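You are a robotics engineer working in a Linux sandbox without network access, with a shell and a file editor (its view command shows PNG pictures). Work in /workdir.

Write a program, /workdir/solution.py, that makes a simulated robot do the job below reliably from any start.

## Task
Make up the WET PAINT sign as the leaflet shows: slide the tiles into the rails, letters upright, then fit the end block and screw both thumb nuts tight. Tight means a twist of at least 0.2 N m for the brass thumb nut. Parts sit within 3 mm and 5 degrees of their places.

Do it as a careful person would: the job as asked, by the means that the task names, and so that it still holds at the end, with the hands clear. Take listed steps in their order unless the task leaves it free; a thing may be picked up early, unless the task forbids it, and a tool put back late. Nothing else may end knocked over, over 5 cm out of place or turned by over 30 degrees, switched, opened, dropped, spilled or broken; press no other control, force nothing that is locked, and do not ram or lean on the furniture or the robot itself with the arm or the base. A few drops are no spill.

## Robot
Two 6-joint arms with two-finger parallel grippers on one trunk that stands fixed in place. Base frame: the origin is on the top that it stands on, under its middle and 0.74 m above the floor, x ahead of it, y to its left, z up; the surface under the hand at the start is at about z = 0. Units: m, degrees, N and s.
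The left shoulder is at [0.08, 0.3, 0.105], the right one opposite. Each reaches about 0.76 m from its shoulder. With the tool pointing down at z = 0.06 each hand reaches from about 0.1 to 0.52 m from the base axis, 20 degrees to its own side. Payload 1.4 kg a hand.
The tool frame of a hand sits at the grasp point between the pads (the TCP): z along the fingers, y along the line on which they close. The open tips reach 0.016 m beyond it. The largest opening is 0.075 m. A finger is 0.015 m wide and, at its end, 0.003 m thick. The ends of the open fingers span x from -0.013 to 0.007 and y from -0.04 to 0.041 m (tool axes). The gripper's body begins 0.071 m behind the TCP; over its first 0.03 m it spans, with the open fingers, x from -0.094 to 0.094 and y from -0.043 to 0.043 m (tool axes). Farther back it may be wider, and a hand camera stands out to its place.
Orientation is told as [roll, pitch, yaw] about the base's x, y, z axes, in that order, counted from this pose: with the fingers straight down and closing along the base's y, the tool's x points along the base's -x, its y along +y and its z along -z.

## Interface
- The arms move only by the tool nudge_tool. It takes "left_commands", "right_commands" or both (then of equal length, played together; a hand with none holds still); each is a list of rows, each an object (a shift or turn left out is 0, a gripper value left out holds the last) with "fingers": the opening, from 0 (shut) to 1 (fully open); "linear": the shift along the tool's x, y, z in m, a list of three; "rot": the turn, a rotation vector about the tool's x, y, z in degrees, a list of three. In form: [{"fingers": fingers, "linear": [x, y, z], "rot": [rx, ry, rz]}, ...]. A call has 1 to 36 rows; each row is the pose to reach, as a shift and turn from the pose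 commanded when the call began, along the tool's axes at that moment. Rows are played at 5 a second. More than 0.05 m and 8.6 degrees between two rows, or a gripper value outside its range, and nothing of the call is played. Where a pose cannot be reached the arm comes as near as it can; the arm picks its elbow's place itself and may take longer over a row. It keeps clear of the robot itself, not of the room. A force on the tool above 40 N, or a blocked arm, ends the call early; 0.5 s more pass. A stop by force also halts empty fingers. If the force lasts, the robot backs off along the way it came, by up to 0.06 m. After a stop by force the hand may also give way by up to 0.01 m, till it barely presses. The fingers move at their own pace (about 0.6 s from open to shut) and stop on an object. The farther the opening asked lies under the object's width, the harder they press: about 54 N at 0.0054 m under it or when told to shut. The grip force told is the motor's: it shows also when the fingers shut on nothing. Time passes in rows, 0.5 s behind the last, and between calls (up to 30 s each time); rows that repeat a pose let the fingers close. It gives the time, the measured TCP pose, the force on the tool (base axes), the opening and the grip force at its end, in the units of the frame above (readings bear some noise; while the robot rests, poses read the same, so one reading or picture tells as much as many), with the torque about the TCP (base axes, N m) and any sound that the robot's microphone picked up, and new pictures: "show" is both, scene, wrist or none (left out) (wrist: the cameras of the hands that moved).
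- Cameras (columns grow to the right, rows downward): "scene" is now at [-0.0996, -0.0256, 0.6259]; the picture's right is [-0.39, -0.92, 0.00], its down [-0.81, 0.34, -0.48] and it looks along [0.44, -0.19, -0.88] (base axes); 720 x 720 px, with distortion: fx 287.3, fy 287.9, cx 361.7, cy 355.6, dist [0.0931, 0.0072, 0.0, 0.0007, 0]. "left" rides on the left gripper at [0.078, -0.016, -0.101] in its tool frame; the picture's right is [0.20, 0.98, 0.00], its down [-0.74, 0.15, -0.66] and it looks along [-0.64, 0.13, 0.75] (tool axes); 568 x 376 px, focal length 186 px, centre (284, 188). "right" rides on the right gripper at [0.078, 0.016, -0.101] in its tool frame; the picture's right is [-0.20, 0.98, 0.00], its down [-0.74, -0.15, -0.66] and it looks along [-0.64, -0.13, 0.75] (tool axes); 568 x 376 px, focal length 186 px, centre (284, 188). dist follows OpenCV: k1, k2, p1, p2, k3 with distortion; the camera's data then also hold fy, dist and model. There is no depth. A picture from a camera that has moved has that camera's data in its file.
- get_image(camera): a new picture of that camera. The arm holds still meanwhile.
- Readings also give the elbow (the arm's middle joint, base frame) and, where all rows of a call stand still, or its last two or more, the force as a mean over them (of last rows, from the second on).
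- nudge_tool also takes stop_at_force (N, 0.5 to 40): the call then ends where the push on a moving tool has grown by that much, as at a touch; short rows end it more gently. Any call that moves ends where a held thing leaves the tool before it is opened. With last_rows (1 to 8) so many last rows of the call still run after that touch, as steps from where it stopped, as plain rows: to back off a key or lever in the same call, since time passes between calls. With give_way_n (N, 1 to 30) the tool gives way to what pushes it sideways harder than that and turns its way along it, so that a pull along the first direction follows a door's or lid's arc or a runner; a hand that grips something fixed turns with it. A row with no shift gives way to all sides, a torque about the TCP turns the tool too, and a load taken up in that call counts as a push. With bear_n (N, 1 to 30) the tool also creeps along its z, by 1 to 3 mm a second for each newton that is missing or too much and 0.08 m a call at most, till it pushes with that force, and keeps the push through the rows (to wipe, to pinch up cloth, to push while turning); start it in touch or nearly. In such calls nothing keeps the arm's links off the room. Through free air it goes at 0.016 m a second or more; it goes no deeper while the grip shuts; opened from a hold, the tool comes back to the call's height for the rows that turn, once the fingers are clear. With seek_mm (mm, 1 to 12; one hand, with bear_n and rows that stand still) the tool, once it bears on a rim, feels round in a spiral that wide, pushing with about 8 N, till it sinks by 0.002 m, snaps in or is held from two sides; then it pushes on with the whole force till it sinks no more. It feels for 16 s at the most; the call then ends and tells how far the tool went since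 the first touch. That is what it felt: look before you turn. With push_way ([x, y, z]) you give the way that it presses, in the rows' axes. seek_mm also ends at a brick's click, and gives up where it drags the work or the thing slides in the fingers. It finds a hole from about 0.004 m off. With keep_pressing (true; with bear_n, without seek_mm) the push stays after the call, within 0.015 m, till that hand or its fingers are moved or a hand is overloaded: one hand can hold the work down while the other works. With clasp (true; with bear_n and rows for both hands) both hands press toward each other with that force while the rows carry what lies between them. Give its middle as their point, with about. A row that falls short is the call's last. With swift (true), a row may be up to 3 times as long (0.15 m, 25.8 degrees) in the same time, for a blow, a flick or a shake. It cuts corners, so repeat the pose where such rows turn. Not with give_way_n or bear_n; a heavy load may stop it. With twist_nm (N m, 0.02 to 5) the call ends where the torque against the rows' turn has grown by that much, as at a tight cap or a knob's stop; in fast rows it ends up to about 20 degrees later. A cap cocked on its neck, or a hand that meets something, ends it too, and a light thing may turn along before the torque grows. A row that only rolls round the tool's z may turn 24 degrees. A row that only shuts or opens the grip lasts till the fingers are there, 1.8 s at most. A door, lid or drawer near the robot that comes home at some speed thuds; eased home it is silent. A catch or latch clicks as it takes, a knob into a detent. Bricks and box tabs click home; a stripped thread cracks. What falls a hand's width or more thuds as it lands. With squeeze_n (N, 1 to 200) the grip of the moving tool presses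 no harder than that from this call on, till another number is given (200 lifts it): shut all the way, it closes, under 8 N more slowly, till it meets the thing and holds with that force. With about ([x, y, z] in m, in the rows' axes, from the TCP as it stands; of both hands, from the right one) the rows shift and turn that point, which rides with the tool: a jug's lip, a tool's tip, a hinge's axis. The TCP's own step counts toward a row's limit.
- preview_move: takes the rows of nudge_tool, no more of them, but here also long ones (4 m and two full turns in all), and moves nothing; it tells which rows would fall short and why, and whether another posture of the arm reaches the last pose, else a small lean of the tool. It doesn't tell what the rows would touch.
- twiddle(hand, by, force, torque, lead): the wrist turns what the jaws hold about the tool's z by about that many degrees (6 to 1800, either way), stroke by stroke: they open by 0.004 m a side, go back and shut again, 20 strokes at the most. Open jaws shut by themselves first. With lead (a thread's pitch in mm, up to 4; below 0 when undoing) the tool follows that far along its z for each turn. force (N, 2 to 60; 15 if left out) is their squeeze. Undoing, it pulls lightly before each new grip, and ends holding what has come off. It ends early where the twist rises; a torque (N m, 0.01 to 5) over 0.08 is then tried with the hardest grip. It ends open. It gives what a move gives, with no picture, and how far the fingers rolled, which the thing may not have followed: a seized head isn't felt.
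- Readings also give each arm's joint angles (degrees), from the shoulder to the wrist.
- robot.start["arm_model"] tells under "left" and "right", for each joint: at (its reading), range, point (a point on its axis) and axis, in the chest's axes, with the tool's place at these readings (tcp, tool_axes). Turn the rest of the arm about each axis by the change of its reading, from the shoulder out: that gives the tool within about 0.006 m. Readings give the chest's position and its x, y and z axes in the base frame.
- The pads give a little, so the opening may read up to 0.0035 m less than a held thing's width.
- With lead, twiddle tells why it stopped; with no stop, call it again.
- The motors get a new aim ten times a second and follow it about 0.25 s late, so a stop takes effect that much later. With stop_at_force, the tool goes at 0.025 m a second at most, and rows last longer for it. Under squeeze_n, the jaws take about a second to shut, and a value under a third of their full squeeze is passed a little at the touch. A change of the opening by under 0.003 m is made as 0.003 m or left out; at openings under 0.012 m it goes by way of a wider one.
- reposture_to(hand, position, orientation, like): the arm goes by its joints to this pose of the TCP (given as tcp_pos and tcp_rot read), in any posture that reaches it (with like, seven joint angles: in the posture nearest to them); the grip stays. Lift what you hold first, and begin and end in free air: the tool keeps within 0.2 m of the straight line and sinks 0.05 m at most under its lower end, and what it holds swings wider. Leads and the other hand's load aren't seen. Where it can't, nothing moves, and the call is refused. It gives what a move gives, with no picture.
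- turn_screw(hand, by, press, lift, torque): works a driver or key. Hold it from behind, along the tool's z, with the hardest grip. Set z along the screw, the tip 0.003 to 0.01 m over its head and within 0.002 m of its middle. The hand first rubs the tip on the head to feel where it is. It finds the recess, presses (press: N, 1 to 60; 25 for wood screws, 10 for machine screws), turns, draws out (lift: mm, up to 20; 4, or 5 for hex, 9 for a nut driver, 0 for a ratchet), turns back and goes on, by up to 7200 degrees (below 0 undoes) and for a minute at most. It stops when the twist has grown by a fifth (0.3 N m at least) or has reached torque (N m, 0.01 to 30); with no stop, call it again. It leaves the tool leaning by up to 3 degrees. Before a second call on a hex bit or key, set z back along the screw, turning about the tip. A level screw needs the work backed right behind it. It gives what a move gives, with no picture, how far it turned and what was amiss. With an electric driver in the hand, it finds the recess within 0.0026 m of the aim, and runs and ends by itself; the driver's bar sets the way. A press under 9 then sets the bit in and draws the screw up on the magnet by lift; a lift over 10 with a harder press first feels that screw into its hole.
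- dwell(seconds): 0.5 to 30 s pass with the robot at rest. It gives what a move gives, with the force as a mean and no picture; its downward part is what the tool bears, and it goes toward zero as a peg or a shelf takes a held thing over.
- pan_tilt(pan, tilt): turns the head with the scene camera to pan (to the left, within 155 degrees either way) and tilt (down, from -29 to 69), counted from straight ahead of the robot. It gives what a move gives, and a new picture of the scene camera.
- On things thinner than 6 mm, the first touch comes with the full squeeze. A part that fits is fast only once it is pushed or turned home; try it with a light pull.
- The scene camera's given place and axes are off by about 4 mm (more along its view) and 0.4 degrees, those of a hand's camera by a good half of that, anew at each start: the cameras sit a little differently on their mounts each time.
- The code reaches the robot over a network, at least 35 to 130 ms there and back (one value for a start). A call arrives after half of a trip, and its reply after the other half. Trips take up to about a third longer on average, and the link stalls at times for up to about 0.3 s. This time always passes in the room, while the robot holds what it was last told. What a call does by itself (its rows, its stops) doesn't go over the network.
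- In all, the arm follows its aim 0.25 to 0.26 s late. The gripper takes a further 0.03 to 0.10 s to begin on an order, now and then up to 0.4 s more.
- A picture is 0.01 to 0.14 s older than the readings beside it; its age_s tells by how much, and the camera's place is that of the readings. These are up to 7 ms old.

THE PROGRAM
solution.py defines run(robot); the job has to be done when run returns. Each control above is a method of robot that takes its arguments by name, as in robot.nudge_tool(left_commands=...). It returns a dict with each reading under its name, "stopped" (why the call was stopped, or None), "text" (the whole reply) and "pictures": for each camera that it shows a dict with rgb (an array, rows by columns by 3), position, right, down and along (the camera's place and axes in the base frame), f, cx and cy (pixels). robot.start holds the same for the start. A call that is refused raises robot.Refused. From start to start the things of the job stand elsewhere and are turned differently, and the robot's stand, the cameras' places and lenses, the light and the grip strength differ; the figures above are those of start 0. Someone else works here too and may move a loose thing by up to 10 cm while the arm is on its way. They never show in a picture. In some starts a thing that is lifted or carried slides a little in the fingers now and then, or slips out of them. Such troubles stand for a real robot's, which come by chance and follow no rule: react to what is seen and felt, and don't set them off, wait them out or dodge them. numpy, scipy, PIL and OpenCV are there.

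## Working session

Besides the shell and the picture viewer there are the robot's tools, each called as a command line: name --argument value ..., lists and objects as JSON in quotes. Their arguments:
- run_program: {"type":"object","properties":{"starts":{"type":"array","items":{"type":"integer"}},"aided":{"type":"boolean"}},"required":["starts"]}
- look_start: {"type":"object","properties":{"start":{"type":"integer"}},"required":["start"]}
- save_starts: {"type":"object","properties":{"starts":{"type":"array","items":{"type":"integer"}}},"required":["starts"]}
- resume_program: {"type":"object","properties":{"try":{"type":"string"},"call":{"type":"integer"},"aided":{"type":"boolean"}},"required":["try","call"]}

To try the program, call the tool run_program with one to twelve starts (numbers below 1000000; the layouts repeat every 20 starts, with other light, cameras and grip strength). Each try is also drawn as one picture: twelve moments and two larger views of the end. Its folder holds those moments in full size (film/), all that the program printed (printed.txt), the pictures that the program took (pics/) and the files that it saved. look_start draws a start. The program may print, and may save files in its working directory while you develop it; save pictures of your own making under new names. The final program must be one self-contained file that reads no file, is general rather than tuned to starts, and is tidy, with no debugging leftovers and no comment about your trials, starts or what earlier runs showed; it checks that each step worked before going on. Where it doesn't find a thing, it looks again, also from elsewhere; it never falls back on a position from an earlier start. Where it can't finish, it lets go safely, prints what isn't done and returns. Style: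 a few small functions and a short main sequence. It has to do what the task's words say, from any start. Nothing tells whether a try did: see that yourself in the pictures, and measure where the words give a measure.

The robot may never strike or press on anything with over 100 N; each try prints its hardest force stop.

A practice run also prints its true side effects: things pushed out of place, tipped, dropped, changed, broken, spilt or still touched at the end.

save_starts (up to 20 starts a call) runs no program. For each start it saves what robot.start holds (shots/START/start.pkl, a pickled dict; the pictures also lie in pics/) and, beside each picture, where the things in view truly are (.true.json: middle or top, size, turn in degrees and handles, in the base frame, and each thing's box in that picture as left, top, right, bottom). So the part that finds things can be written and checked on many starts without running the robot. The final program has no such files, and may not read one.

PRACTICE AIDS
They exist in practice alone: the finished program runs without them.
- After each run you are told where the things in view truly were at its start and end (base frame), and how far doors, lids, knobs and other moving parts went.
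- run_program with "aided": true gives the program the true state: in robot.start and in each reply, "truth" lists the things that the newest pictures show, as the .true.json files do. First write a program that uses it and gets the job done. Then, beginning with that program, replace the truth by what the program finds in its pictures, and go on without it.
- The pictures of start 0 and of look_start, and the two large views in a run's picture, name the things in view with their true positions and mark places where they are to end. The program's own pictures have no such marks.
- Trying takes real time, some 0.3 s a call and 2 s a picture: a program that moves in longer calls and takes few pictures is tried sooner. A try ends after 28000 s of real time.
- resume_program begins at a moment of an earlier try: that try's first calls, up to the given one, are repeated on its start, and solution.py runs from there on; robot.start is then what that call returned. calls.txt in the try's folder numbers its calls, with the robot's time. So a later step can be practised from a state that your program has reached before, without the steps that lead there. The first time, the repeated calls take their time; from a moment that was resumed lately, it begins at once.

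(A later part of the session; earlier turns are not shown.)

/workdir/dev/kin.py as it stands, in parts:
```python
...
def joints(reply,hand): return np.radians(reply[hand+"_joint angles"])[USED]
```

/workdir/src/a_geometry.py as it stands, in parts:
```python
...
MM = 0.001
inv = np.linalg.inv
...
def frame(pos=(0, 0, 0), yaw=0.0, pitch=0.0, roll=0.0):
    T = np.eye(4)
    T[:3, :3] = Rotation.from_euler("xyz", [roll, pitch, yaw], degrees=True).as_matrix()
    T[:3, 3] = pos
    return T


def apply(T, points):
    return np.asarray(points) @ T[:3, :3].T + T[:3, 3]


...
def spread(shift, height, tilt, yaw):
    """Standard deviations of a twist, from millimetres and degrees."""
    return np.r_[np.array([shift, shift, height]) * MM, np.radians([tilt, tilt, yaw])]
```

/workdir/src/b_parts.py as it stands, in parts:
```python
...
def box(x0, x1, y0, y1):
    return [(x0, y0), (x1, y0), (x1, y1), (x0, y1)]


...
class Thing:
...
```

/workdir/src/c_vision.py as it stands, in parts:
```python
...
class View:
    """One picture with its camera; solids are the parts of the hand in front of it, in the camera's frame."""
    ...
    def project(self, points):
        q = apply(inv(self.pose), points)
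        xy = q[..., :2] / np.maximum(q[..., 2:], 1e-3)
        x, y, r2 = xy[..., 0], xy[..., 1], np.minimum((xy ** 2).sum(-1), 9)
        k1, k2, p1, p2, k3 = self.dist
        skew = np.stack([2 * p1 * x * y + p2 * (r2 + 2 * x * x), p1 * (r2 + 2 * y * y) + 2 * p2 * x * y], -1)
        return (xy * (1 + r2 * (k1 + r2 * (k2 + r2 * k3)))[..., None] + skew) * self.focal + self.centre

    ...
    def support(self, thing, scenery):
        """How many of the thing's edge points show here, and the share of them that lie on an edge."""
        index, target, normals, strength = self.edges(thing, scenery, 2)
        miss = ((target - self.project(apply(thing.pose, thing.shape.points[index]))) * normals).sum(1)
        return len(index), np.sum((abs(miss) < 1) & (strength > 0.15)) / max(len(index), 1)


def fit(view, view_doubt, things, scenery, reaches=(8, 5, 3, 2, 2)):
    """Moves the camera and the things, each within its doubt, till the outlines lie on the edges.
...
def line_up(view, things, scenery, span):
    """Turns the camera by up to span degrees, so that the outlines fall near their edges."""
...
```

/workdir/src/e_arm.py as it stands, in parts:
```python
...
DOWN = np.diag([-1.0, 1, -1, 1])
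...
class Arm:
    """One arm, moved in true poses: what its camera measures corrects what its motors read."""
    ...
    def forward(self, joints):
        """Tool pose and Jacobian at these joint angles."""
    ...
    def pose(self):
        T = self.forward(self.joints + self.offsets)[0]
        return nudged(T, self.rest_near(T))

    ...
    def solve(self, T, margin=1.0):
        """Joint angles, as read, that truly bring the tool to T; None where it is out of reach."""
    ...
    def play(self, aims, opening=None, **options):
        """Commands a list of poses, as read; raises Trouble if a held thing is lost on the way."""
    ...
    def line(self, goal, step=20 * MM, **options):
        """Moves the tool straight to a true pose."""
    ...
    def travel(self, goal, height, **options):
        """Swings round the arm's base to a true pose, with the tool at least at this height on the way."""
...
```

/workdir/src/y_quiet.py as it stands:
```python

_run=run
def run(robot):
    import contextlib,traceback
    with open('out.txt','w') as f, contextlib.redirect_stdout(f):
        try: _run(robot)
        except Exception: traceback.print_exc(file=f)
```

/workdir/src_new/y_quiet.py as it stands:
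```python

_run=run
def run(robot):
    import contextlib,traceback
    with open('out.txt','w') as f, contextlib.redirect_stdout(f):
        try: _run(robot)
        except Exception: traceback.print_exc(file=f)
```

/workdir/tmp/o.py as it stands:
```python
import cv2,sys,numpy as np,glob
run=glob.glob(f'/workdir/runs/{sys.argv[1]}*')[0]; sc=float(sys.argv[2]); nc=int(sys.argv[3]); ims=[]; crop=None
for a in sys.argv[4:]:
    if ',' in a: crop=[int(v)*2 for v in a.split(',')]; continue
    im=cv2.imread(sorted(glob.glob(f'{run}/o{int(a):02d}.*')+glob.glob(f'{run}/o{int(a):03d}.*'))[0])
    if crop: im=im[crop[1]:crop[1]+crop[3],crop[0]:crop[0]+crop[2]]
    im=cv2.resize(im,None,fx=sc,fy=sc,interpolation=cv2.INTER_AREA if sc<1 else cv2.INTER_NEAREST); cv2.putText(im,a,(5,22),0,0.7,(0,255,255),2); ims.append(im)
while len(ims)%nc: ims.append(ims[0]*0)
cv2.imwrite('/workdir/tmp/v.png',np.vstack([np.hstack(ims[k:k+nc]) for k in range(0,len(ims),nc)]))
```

```bash
cd /workdir && cat > dev/t_rim.py <<'EOF'
import sys,pickle,glob,time
exec(''.join(open('/workdir/src/'+f).read() for f in ('a_geometry.py','b_parts.py','c_vision.py','d_find.py')))
def kind(n): return 'board' if 'board' in n else 'tray' if 'tray' in n else 'block' if n=='end block' else 'nut' if 'nut' in n else ('*' if 'diamond' in n else n.split()[1].upper()) if 'tile' in n else None
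ims=[]
for s,i in ((37,6),(23,6)):
    L=pickle.load(open(f'/workdir/runs/013_start{s}/log.pkl','rb'))
    things=[Thing(kind(x['name']),frame((*x['centre'][:2],x['foot_top_z'][0]),x['yaw'])) for x in L[0][1]['truth'] if kind(x['name'])]
    for t in things: t.doubt=spread(.5,.1,.05,.4)
    h,r=L[i]; v=View(r['pictures'][h]); free=[t for t in things if t.kind!='tray' and t.pose[1,3]<0]
    line_up(v,free,things,10); fit(v,spread(20,20,3,3),free,things)
    print([(t.kind,np.round(v.support(t,things),2)) for t in free],v.pose[:3,3])
    tray=min([t for t in things if t.kind=='tray'],key=lambda t:t.pose[1,3]); print(apply(inv(tray.pose),v.pose[:3,3]),[(t.kind,(apply(inv(tray.pose),t.pose[:3,3])*1000).round()) for t in free])
    sc=2.6
    im=cv2.resize(v.rgb[:,:,::-1].astype(np.uint8),None,fx=sc,fy=sc,interpolation=cv2.INTER_CUBIC)
    for d,z,col in ((0,13,(0,0,255)),(4,13,(255,0,0)),(4,4,(0,160,0))):
        c=np.array(box(-115+d,115-d,-140+d,140-d),float)
        for a,b in zip(c,np.roll(c,1,0)):
            for k in np.linspace(0,1,40):
                p=v.project(apply(tray.pose,np.r_[a+(b-a)*k,z]*MM)); cv2.circle(im,tuple(np.round((p+.5)*sc-.5).astype(int).tolist()),1,col,-1)
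    ims.append(im[100:750,250:1250])
cv2.imwrite('/workdir/tmp/v.png',np.vstack(ims))
EOF
python3 dev/t_rim.py
```

```text
[('board', array([35. ,  0.6])), ('W', array([197.  ,   0.59])), ('*', array([157.  ,   0.89])), ('A', array([177. ,   0.9])), ('T', array([168. ,   0.9])), ('block', array([180.  ,   0.74])), ('nut', array([0., 0.])), ('nut', array([0., 0.]))] [ 0.31029685 -0.32320058  0.18477415]
[-0.06075598 -0.05459802  0.18477415] [('board', array([-335.,  -72.,    0.])), ('W', array([-78.,  87.,   4.])), ('*', array([-3.,  0.,  4.])), ('A', array([-3., 86.,  4.])), ('T', array([-78.,   1.,   4.])), ('block', array([74., 30.,  4.])), ('nut', array([-154., -212.,    0.])), ('nut', array([-165., -141.,    0.]))]
[('W', array([136.,   1.])), ('*', array([77.,  1.])), ('A', array([108.  ,   0.94])), ('T', array([121.,   1.])), ('block', array([180.  ,   0.73])), ('nut', array([0., 0.])), ('nut', array([0., 0.]))] [ 0.29431929 -0.33143057  0.17234139]
[ 0.78749504 -0.06920605  0.17234139] [('W', array([657., 101.,   4.])), ('*', array([742.,  25.,   4.])), ('A', array([731., 111.,   4.])), ('T', array([667.,  16.,   4.])), ('block', array([815.,  64.,   4.])), ('nut', array([ 571., -103.,    0.])), ('nut', array([ 619., -289.,    0.]))]
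```

View /workdir/tmp/v.png

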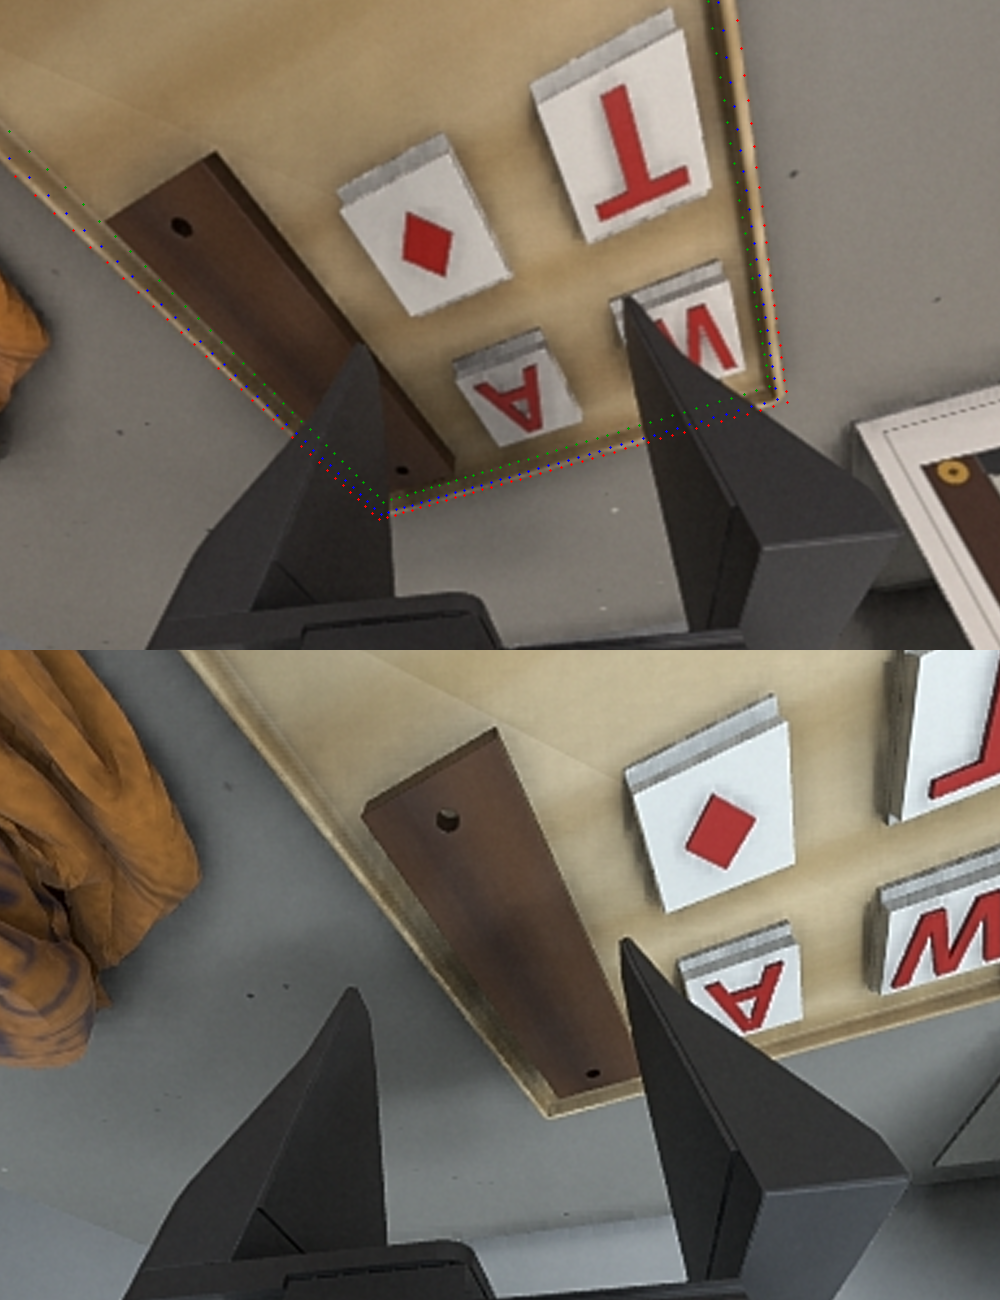

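```bash
cd /workdir && cat > src/x_fric.py <<'EOF'
import pickle
def run(robot):
    a=Arm(robot,'right'); rng=np.random.default_rng(0); LOG=[]
    for T in (frame((.36,-.2,.07),40)@DOWN, frame((.26,-.35,.07),-70)@DOWN):
        a.travel(T,.1); q0=a.solve(T); q=q0.copy()
        for k in range(70):
            q=q0+np.radians(rng.normal(0,[1.2,.4,.15][k//24],6)) if k<24 else q+np.radians(rng.normal(0,[1.2,.4,.15][k//24],6))
            before=a.joints.copy(); a.play([a.forward(q)[0]]*(1 if k%2 else 2)); LOG.append((q.copy(),before,a.joints.copy(),k%2))
    pickle.dump(LOG,open('log.pkl','wb'))
EOF
./build.sh a_geometry.py b_parts.py c_vision.py e_arm.py x_fric.py y_quiet.py
```

```text
(no output)
```

run_program --starts '[25,31]' --aided true

```text
start 25: the program ran to its end; ended at 130 s after 142 calls; force stops 0; side effects: none; picture: runs/014_start25/film.png
truly, at the start (base frame, m): railed sign board middle [0.32, -0.156, 0.019], turned -94.0 degrees; diamond tile middle [0.423, 0.16, 0.011], turned -88.0 degrees; letter w tile middle [0.469, -0.461, 0.011], turned -87.0 degrees; letter e tile middle [0.334, 0.247, 0.011], turned -88.0 degrees; letter t tile middle [0.251, 0.153, 0.011], turned -88.0 degrees; diamond tile middle [0.387, -0.54, 0.011], turned -87.0 degrees; letter p tile middle [0.248, 0.243, 0.011], turned -88.0 degrees; letter a tile middle [0.473, -0.535, 0.011], turned -87.0 degrees; letter i tile middle [0.419, 0.25, 0.011], turned -88.0 degrees; letter n tile middle [0.337, 0.157, 0.011], turned -88.0 degrees; letter t tile middle [0.383, -0.465, 0.011], turned -87.0 degrees; end block middle [0.42, -0.615, 0.01], turned -87.0 degrees; brass thumb nut middle [0.302, -0.492, 0.011], turned 51.0 degrees;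 brass thumb nut middle [0.307, -0.357, 0.007], turned -93.0 degrees; tile tray middle [0.335, 0.202, 0.007], turned -88.0 degrees; end block tray middle [0.387, -0.543, 0.007], turned -87.0 degrees
truly, at the end (base frame, m): railed sign board middle [0.32, -0.156, 0.019], turned -94.0 degrees; diamond tile middle [0.423, 0.16, 0.011], turned -88.0 degrees; letter w tile middle [0.469, -0.461, 0.011], turned -87.0 degrees; letter e tile middle [0.334, 0.247, 0.011], turned -88.0 degrees; letter t tile middle [0.251, 0.153, 0.011], turned -88.0 degrees; diamond tile middle [0.387, -0.54, 0.011], turned -87.0 degrees; letter p tile middle [0.248, 0.243, 0.011], turned -88.0 degrees; letter a tile middle [0.473, -0.535, 0.011], turned -87.0 degrees; letter i tile middle [0.419, 0.25, 0.011], turned -88.0 degrees; letter n tile middle [0.337, 0.157, 0.011], turned -88.0 degrees; letter t tile middle [0.383, -0.465, 0.011], turned -87.0 degrees; end block middle [0.42, -0.615, 0.01], turned -87.0 degrees; brass thumb nut middle [0.302, -0.492, 0.011], turned 51.0 degrees; brass thumb nut middle [0.386, -0.369, 0.007], turned -96.0 degrees; tile tray middle [0.335, 0.202, 0.007], turned -88.0 degrees; end block tray middle [0.387, -0.543, 0.007], turned -87.0 degrees

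start 31: the program ran to its end; ended at 131 s after 142 calls; force stops 0; side effects: none; picture: runs/014_start31/film.png
truly, at the start (base frame, m): railed sign board middle [0.304, -0.133, 0.019], turned -105.0 degrees; diamond tile middle [0.443, 0.147, 0.011], turned -94.0 degrees; letter w tile middle [0.414, -0.374, 0.011], turned -84.0 degrees; letter e tile middle [0.363, 0.243, 0.011], turned -94.0 degrees; letter t tile middle [0.272, 0.159, 0.011], turned -94.0 degrees; diamond tile middle [0.337, -0.459, 0.011], turned -84.0 degrees; letter p tile middle [0.278, 0.249, 0.011], turned -94.0 degrees; letter a tile middle [0.422, -0.449, 0.011], turned -84.0 degrees; letter i tile middle [0.449, 0.237, 0.011], turned -94.0 degrees; letter n tile middle [0.358, 0.153, 0.011], turned -94.0 degrees; letter t tile middle [0.329, -0.384, 0.011], turned -84.0 degrees; end block middle [0.376, -0.532, 0.01], turned -84.0 degrees; brass thumb nut middle [0.234, -0.379, 0.011], turned 81.0 degrees; tile tray middle [0.361, 0.198, 0.007], turned -94.0 degrees; end block tray middle [0.337, -0.462, 0.007], turned -84.0 degrees; wet paint sign leaflet middle [0.631, -0.107, 0.133], turned -90.0 degrees
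truly, at the end (base frame, m): railed sign board middle [0.304, -0.133, 0.019], turned -105.0 degrees; diamond tile middle [0.443, 0.147, 0.011], turned -94.0 degrees; letter w tile middle [0.414, -0.374, 0.011], turned -84.0 degrees; letter e tile middle [0.363, 0.243, 0.011], turned -94.0 degrees; letter t tile middle [0.272, 0.159, 0.011], turned -94.0 degrees; diamond tile middle [0.337, -0.459, 0.011], turned -84.0 degrees; letter p tile middle [0.278, 0.249, 0.011], turned -94.0 degrees; letter a tile middle [0.422, -0.449, 0.011], turned -84.0 degrees; letter i tile middle [0.449, 0.237, 0.011], turned -94.0 degrees; letter n tile middle [0.358, 0.153, 0.011], turned -94.0 degrees; letter t tile middle [0.329, -0.384, 0.011], turned -84.0 degrees; end block middle [0.376, -0.532, 0.01], turned -84.0 degrees; brass thumb nut middle [0.234, -0.379, 0.011], turned 81.0 degrees; brass thumb nut middle [0.22, -0.449, 0.011], turned -103.0 degrees; end block tray middle [0.337, -0.462, 0.007], turned -84.0 degrees; tile tray middle [0.361, 0.198, 0.007], turned -94.0 degrees
```

```bash
cd /workdir && python3 - <<'EOF'
import pickle,numpy as np,cv2
im=np.full((4*200,6*250,3),255,np.uint8)
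for r,s in enumerate((25,31)):
    L=pickle.load(open(f'runs/014_start{s}/log.pkl','rb'))
    for h in range(2):
        for j in range(6):
            ox,oy=j*250+125,(2*r+h)*200+100
            cv2.line(im,(ox-120,oy),(ox+120,oy),(200,200,200)); cv2.line(im,(ox,oy-95),(ox,oy+95),(200,200,200))
            for k in (-1,1): cv2.line(im,(ox-120,oy+k*40),(ox+120,oy+k*40),(230,230,230)); cv2.line(im,(ox+k*50,oy-5),(ox+k*50,oy+5),(0,0,0))
            for q,b,a,o in L[h*70:h*70+70]:
                x,y=np.degrees(q-b)[j],np.degrees(q-a)[j]
                cv2.circle(im,(int(ox+np.clip(x*50,-120,120)),int(oy-np.clip(y*80,-95,95))),2,(0,0,255) if o else (255,0,0),-1)
cv2.imwrite('tmp/v.png',im)
EOF
```

```text
(no output)
```

View /workdir/tmp/v.png

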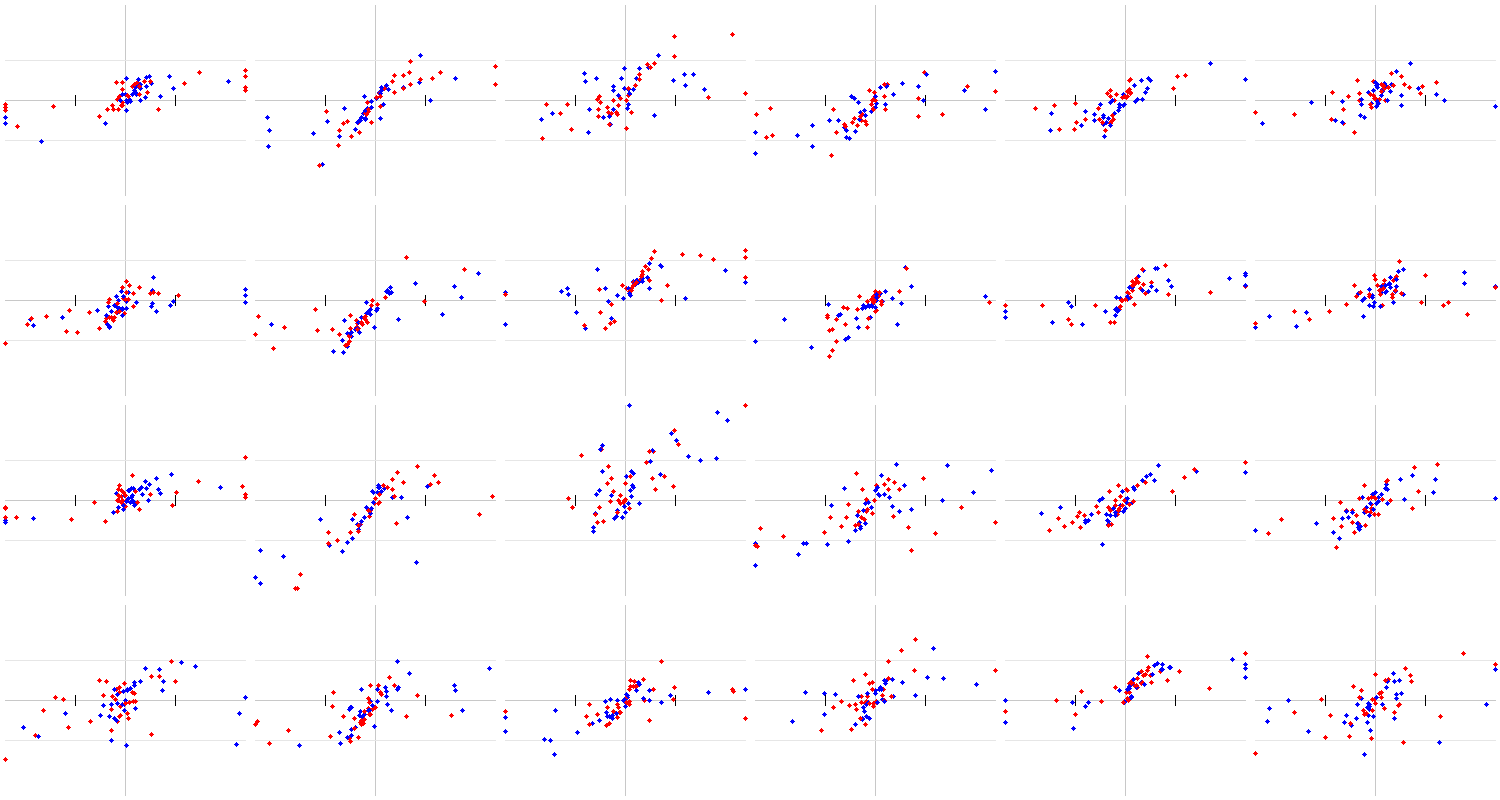

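```bash
cd /workdir && grep -n "studs\|block\|down" runs/008_start13/out.txt | cut -c1-170 | head -14; python3 tmp/o.py 008 0.9 2 120,20,380,300 21 23 25 26
```

```text
47:19 at corr [ 0.2  0.2  0.4 -0.1 -0.  -0. ] block:165/0.70
54:21 over studs corr [-1.2  1.9  2.  -0.4  0.  -0. ] board:203/0.97
56:22 studs corr [-0.7  1.3 -0.  -0.  -0.   0.3] board:185/0.98
59:23 studs corr [ 0.8 -1.2 -0.3 -0.  -0.1 -0.2] board:178/0.97
64:24 on studs corr [-0.5  0.6  0.3 -0.   0.  -0. ] board:169/0.96
69:25 down corr [-0.3  0.   0.1  0.   0.   0.1] board:159/0.94
71:26 block corr [ 1.3 -0.6 -0.4  0.1 -0.1 -0.1] board:221/0.94 block:122/0.57
84:31 over stud corr [-2.7  2.5 -5.7  0.   0.3  0.1] board:93/0.97 block:56/0.64
86:32 stud corr [-0.3  0.  -0.3  0.1  0.1 -0. ] board:86/0.97 block:63/0.70
89:33 stud corr [ 0.2 -0.9 -0.   0.  -0.1 -0.1] board:84/0.96 block:67/0.67
95:34 on stud corr [-0.2  0.5  0.1 -0.   0.1  0.1] board:85/0.96 block:66/0.68
```

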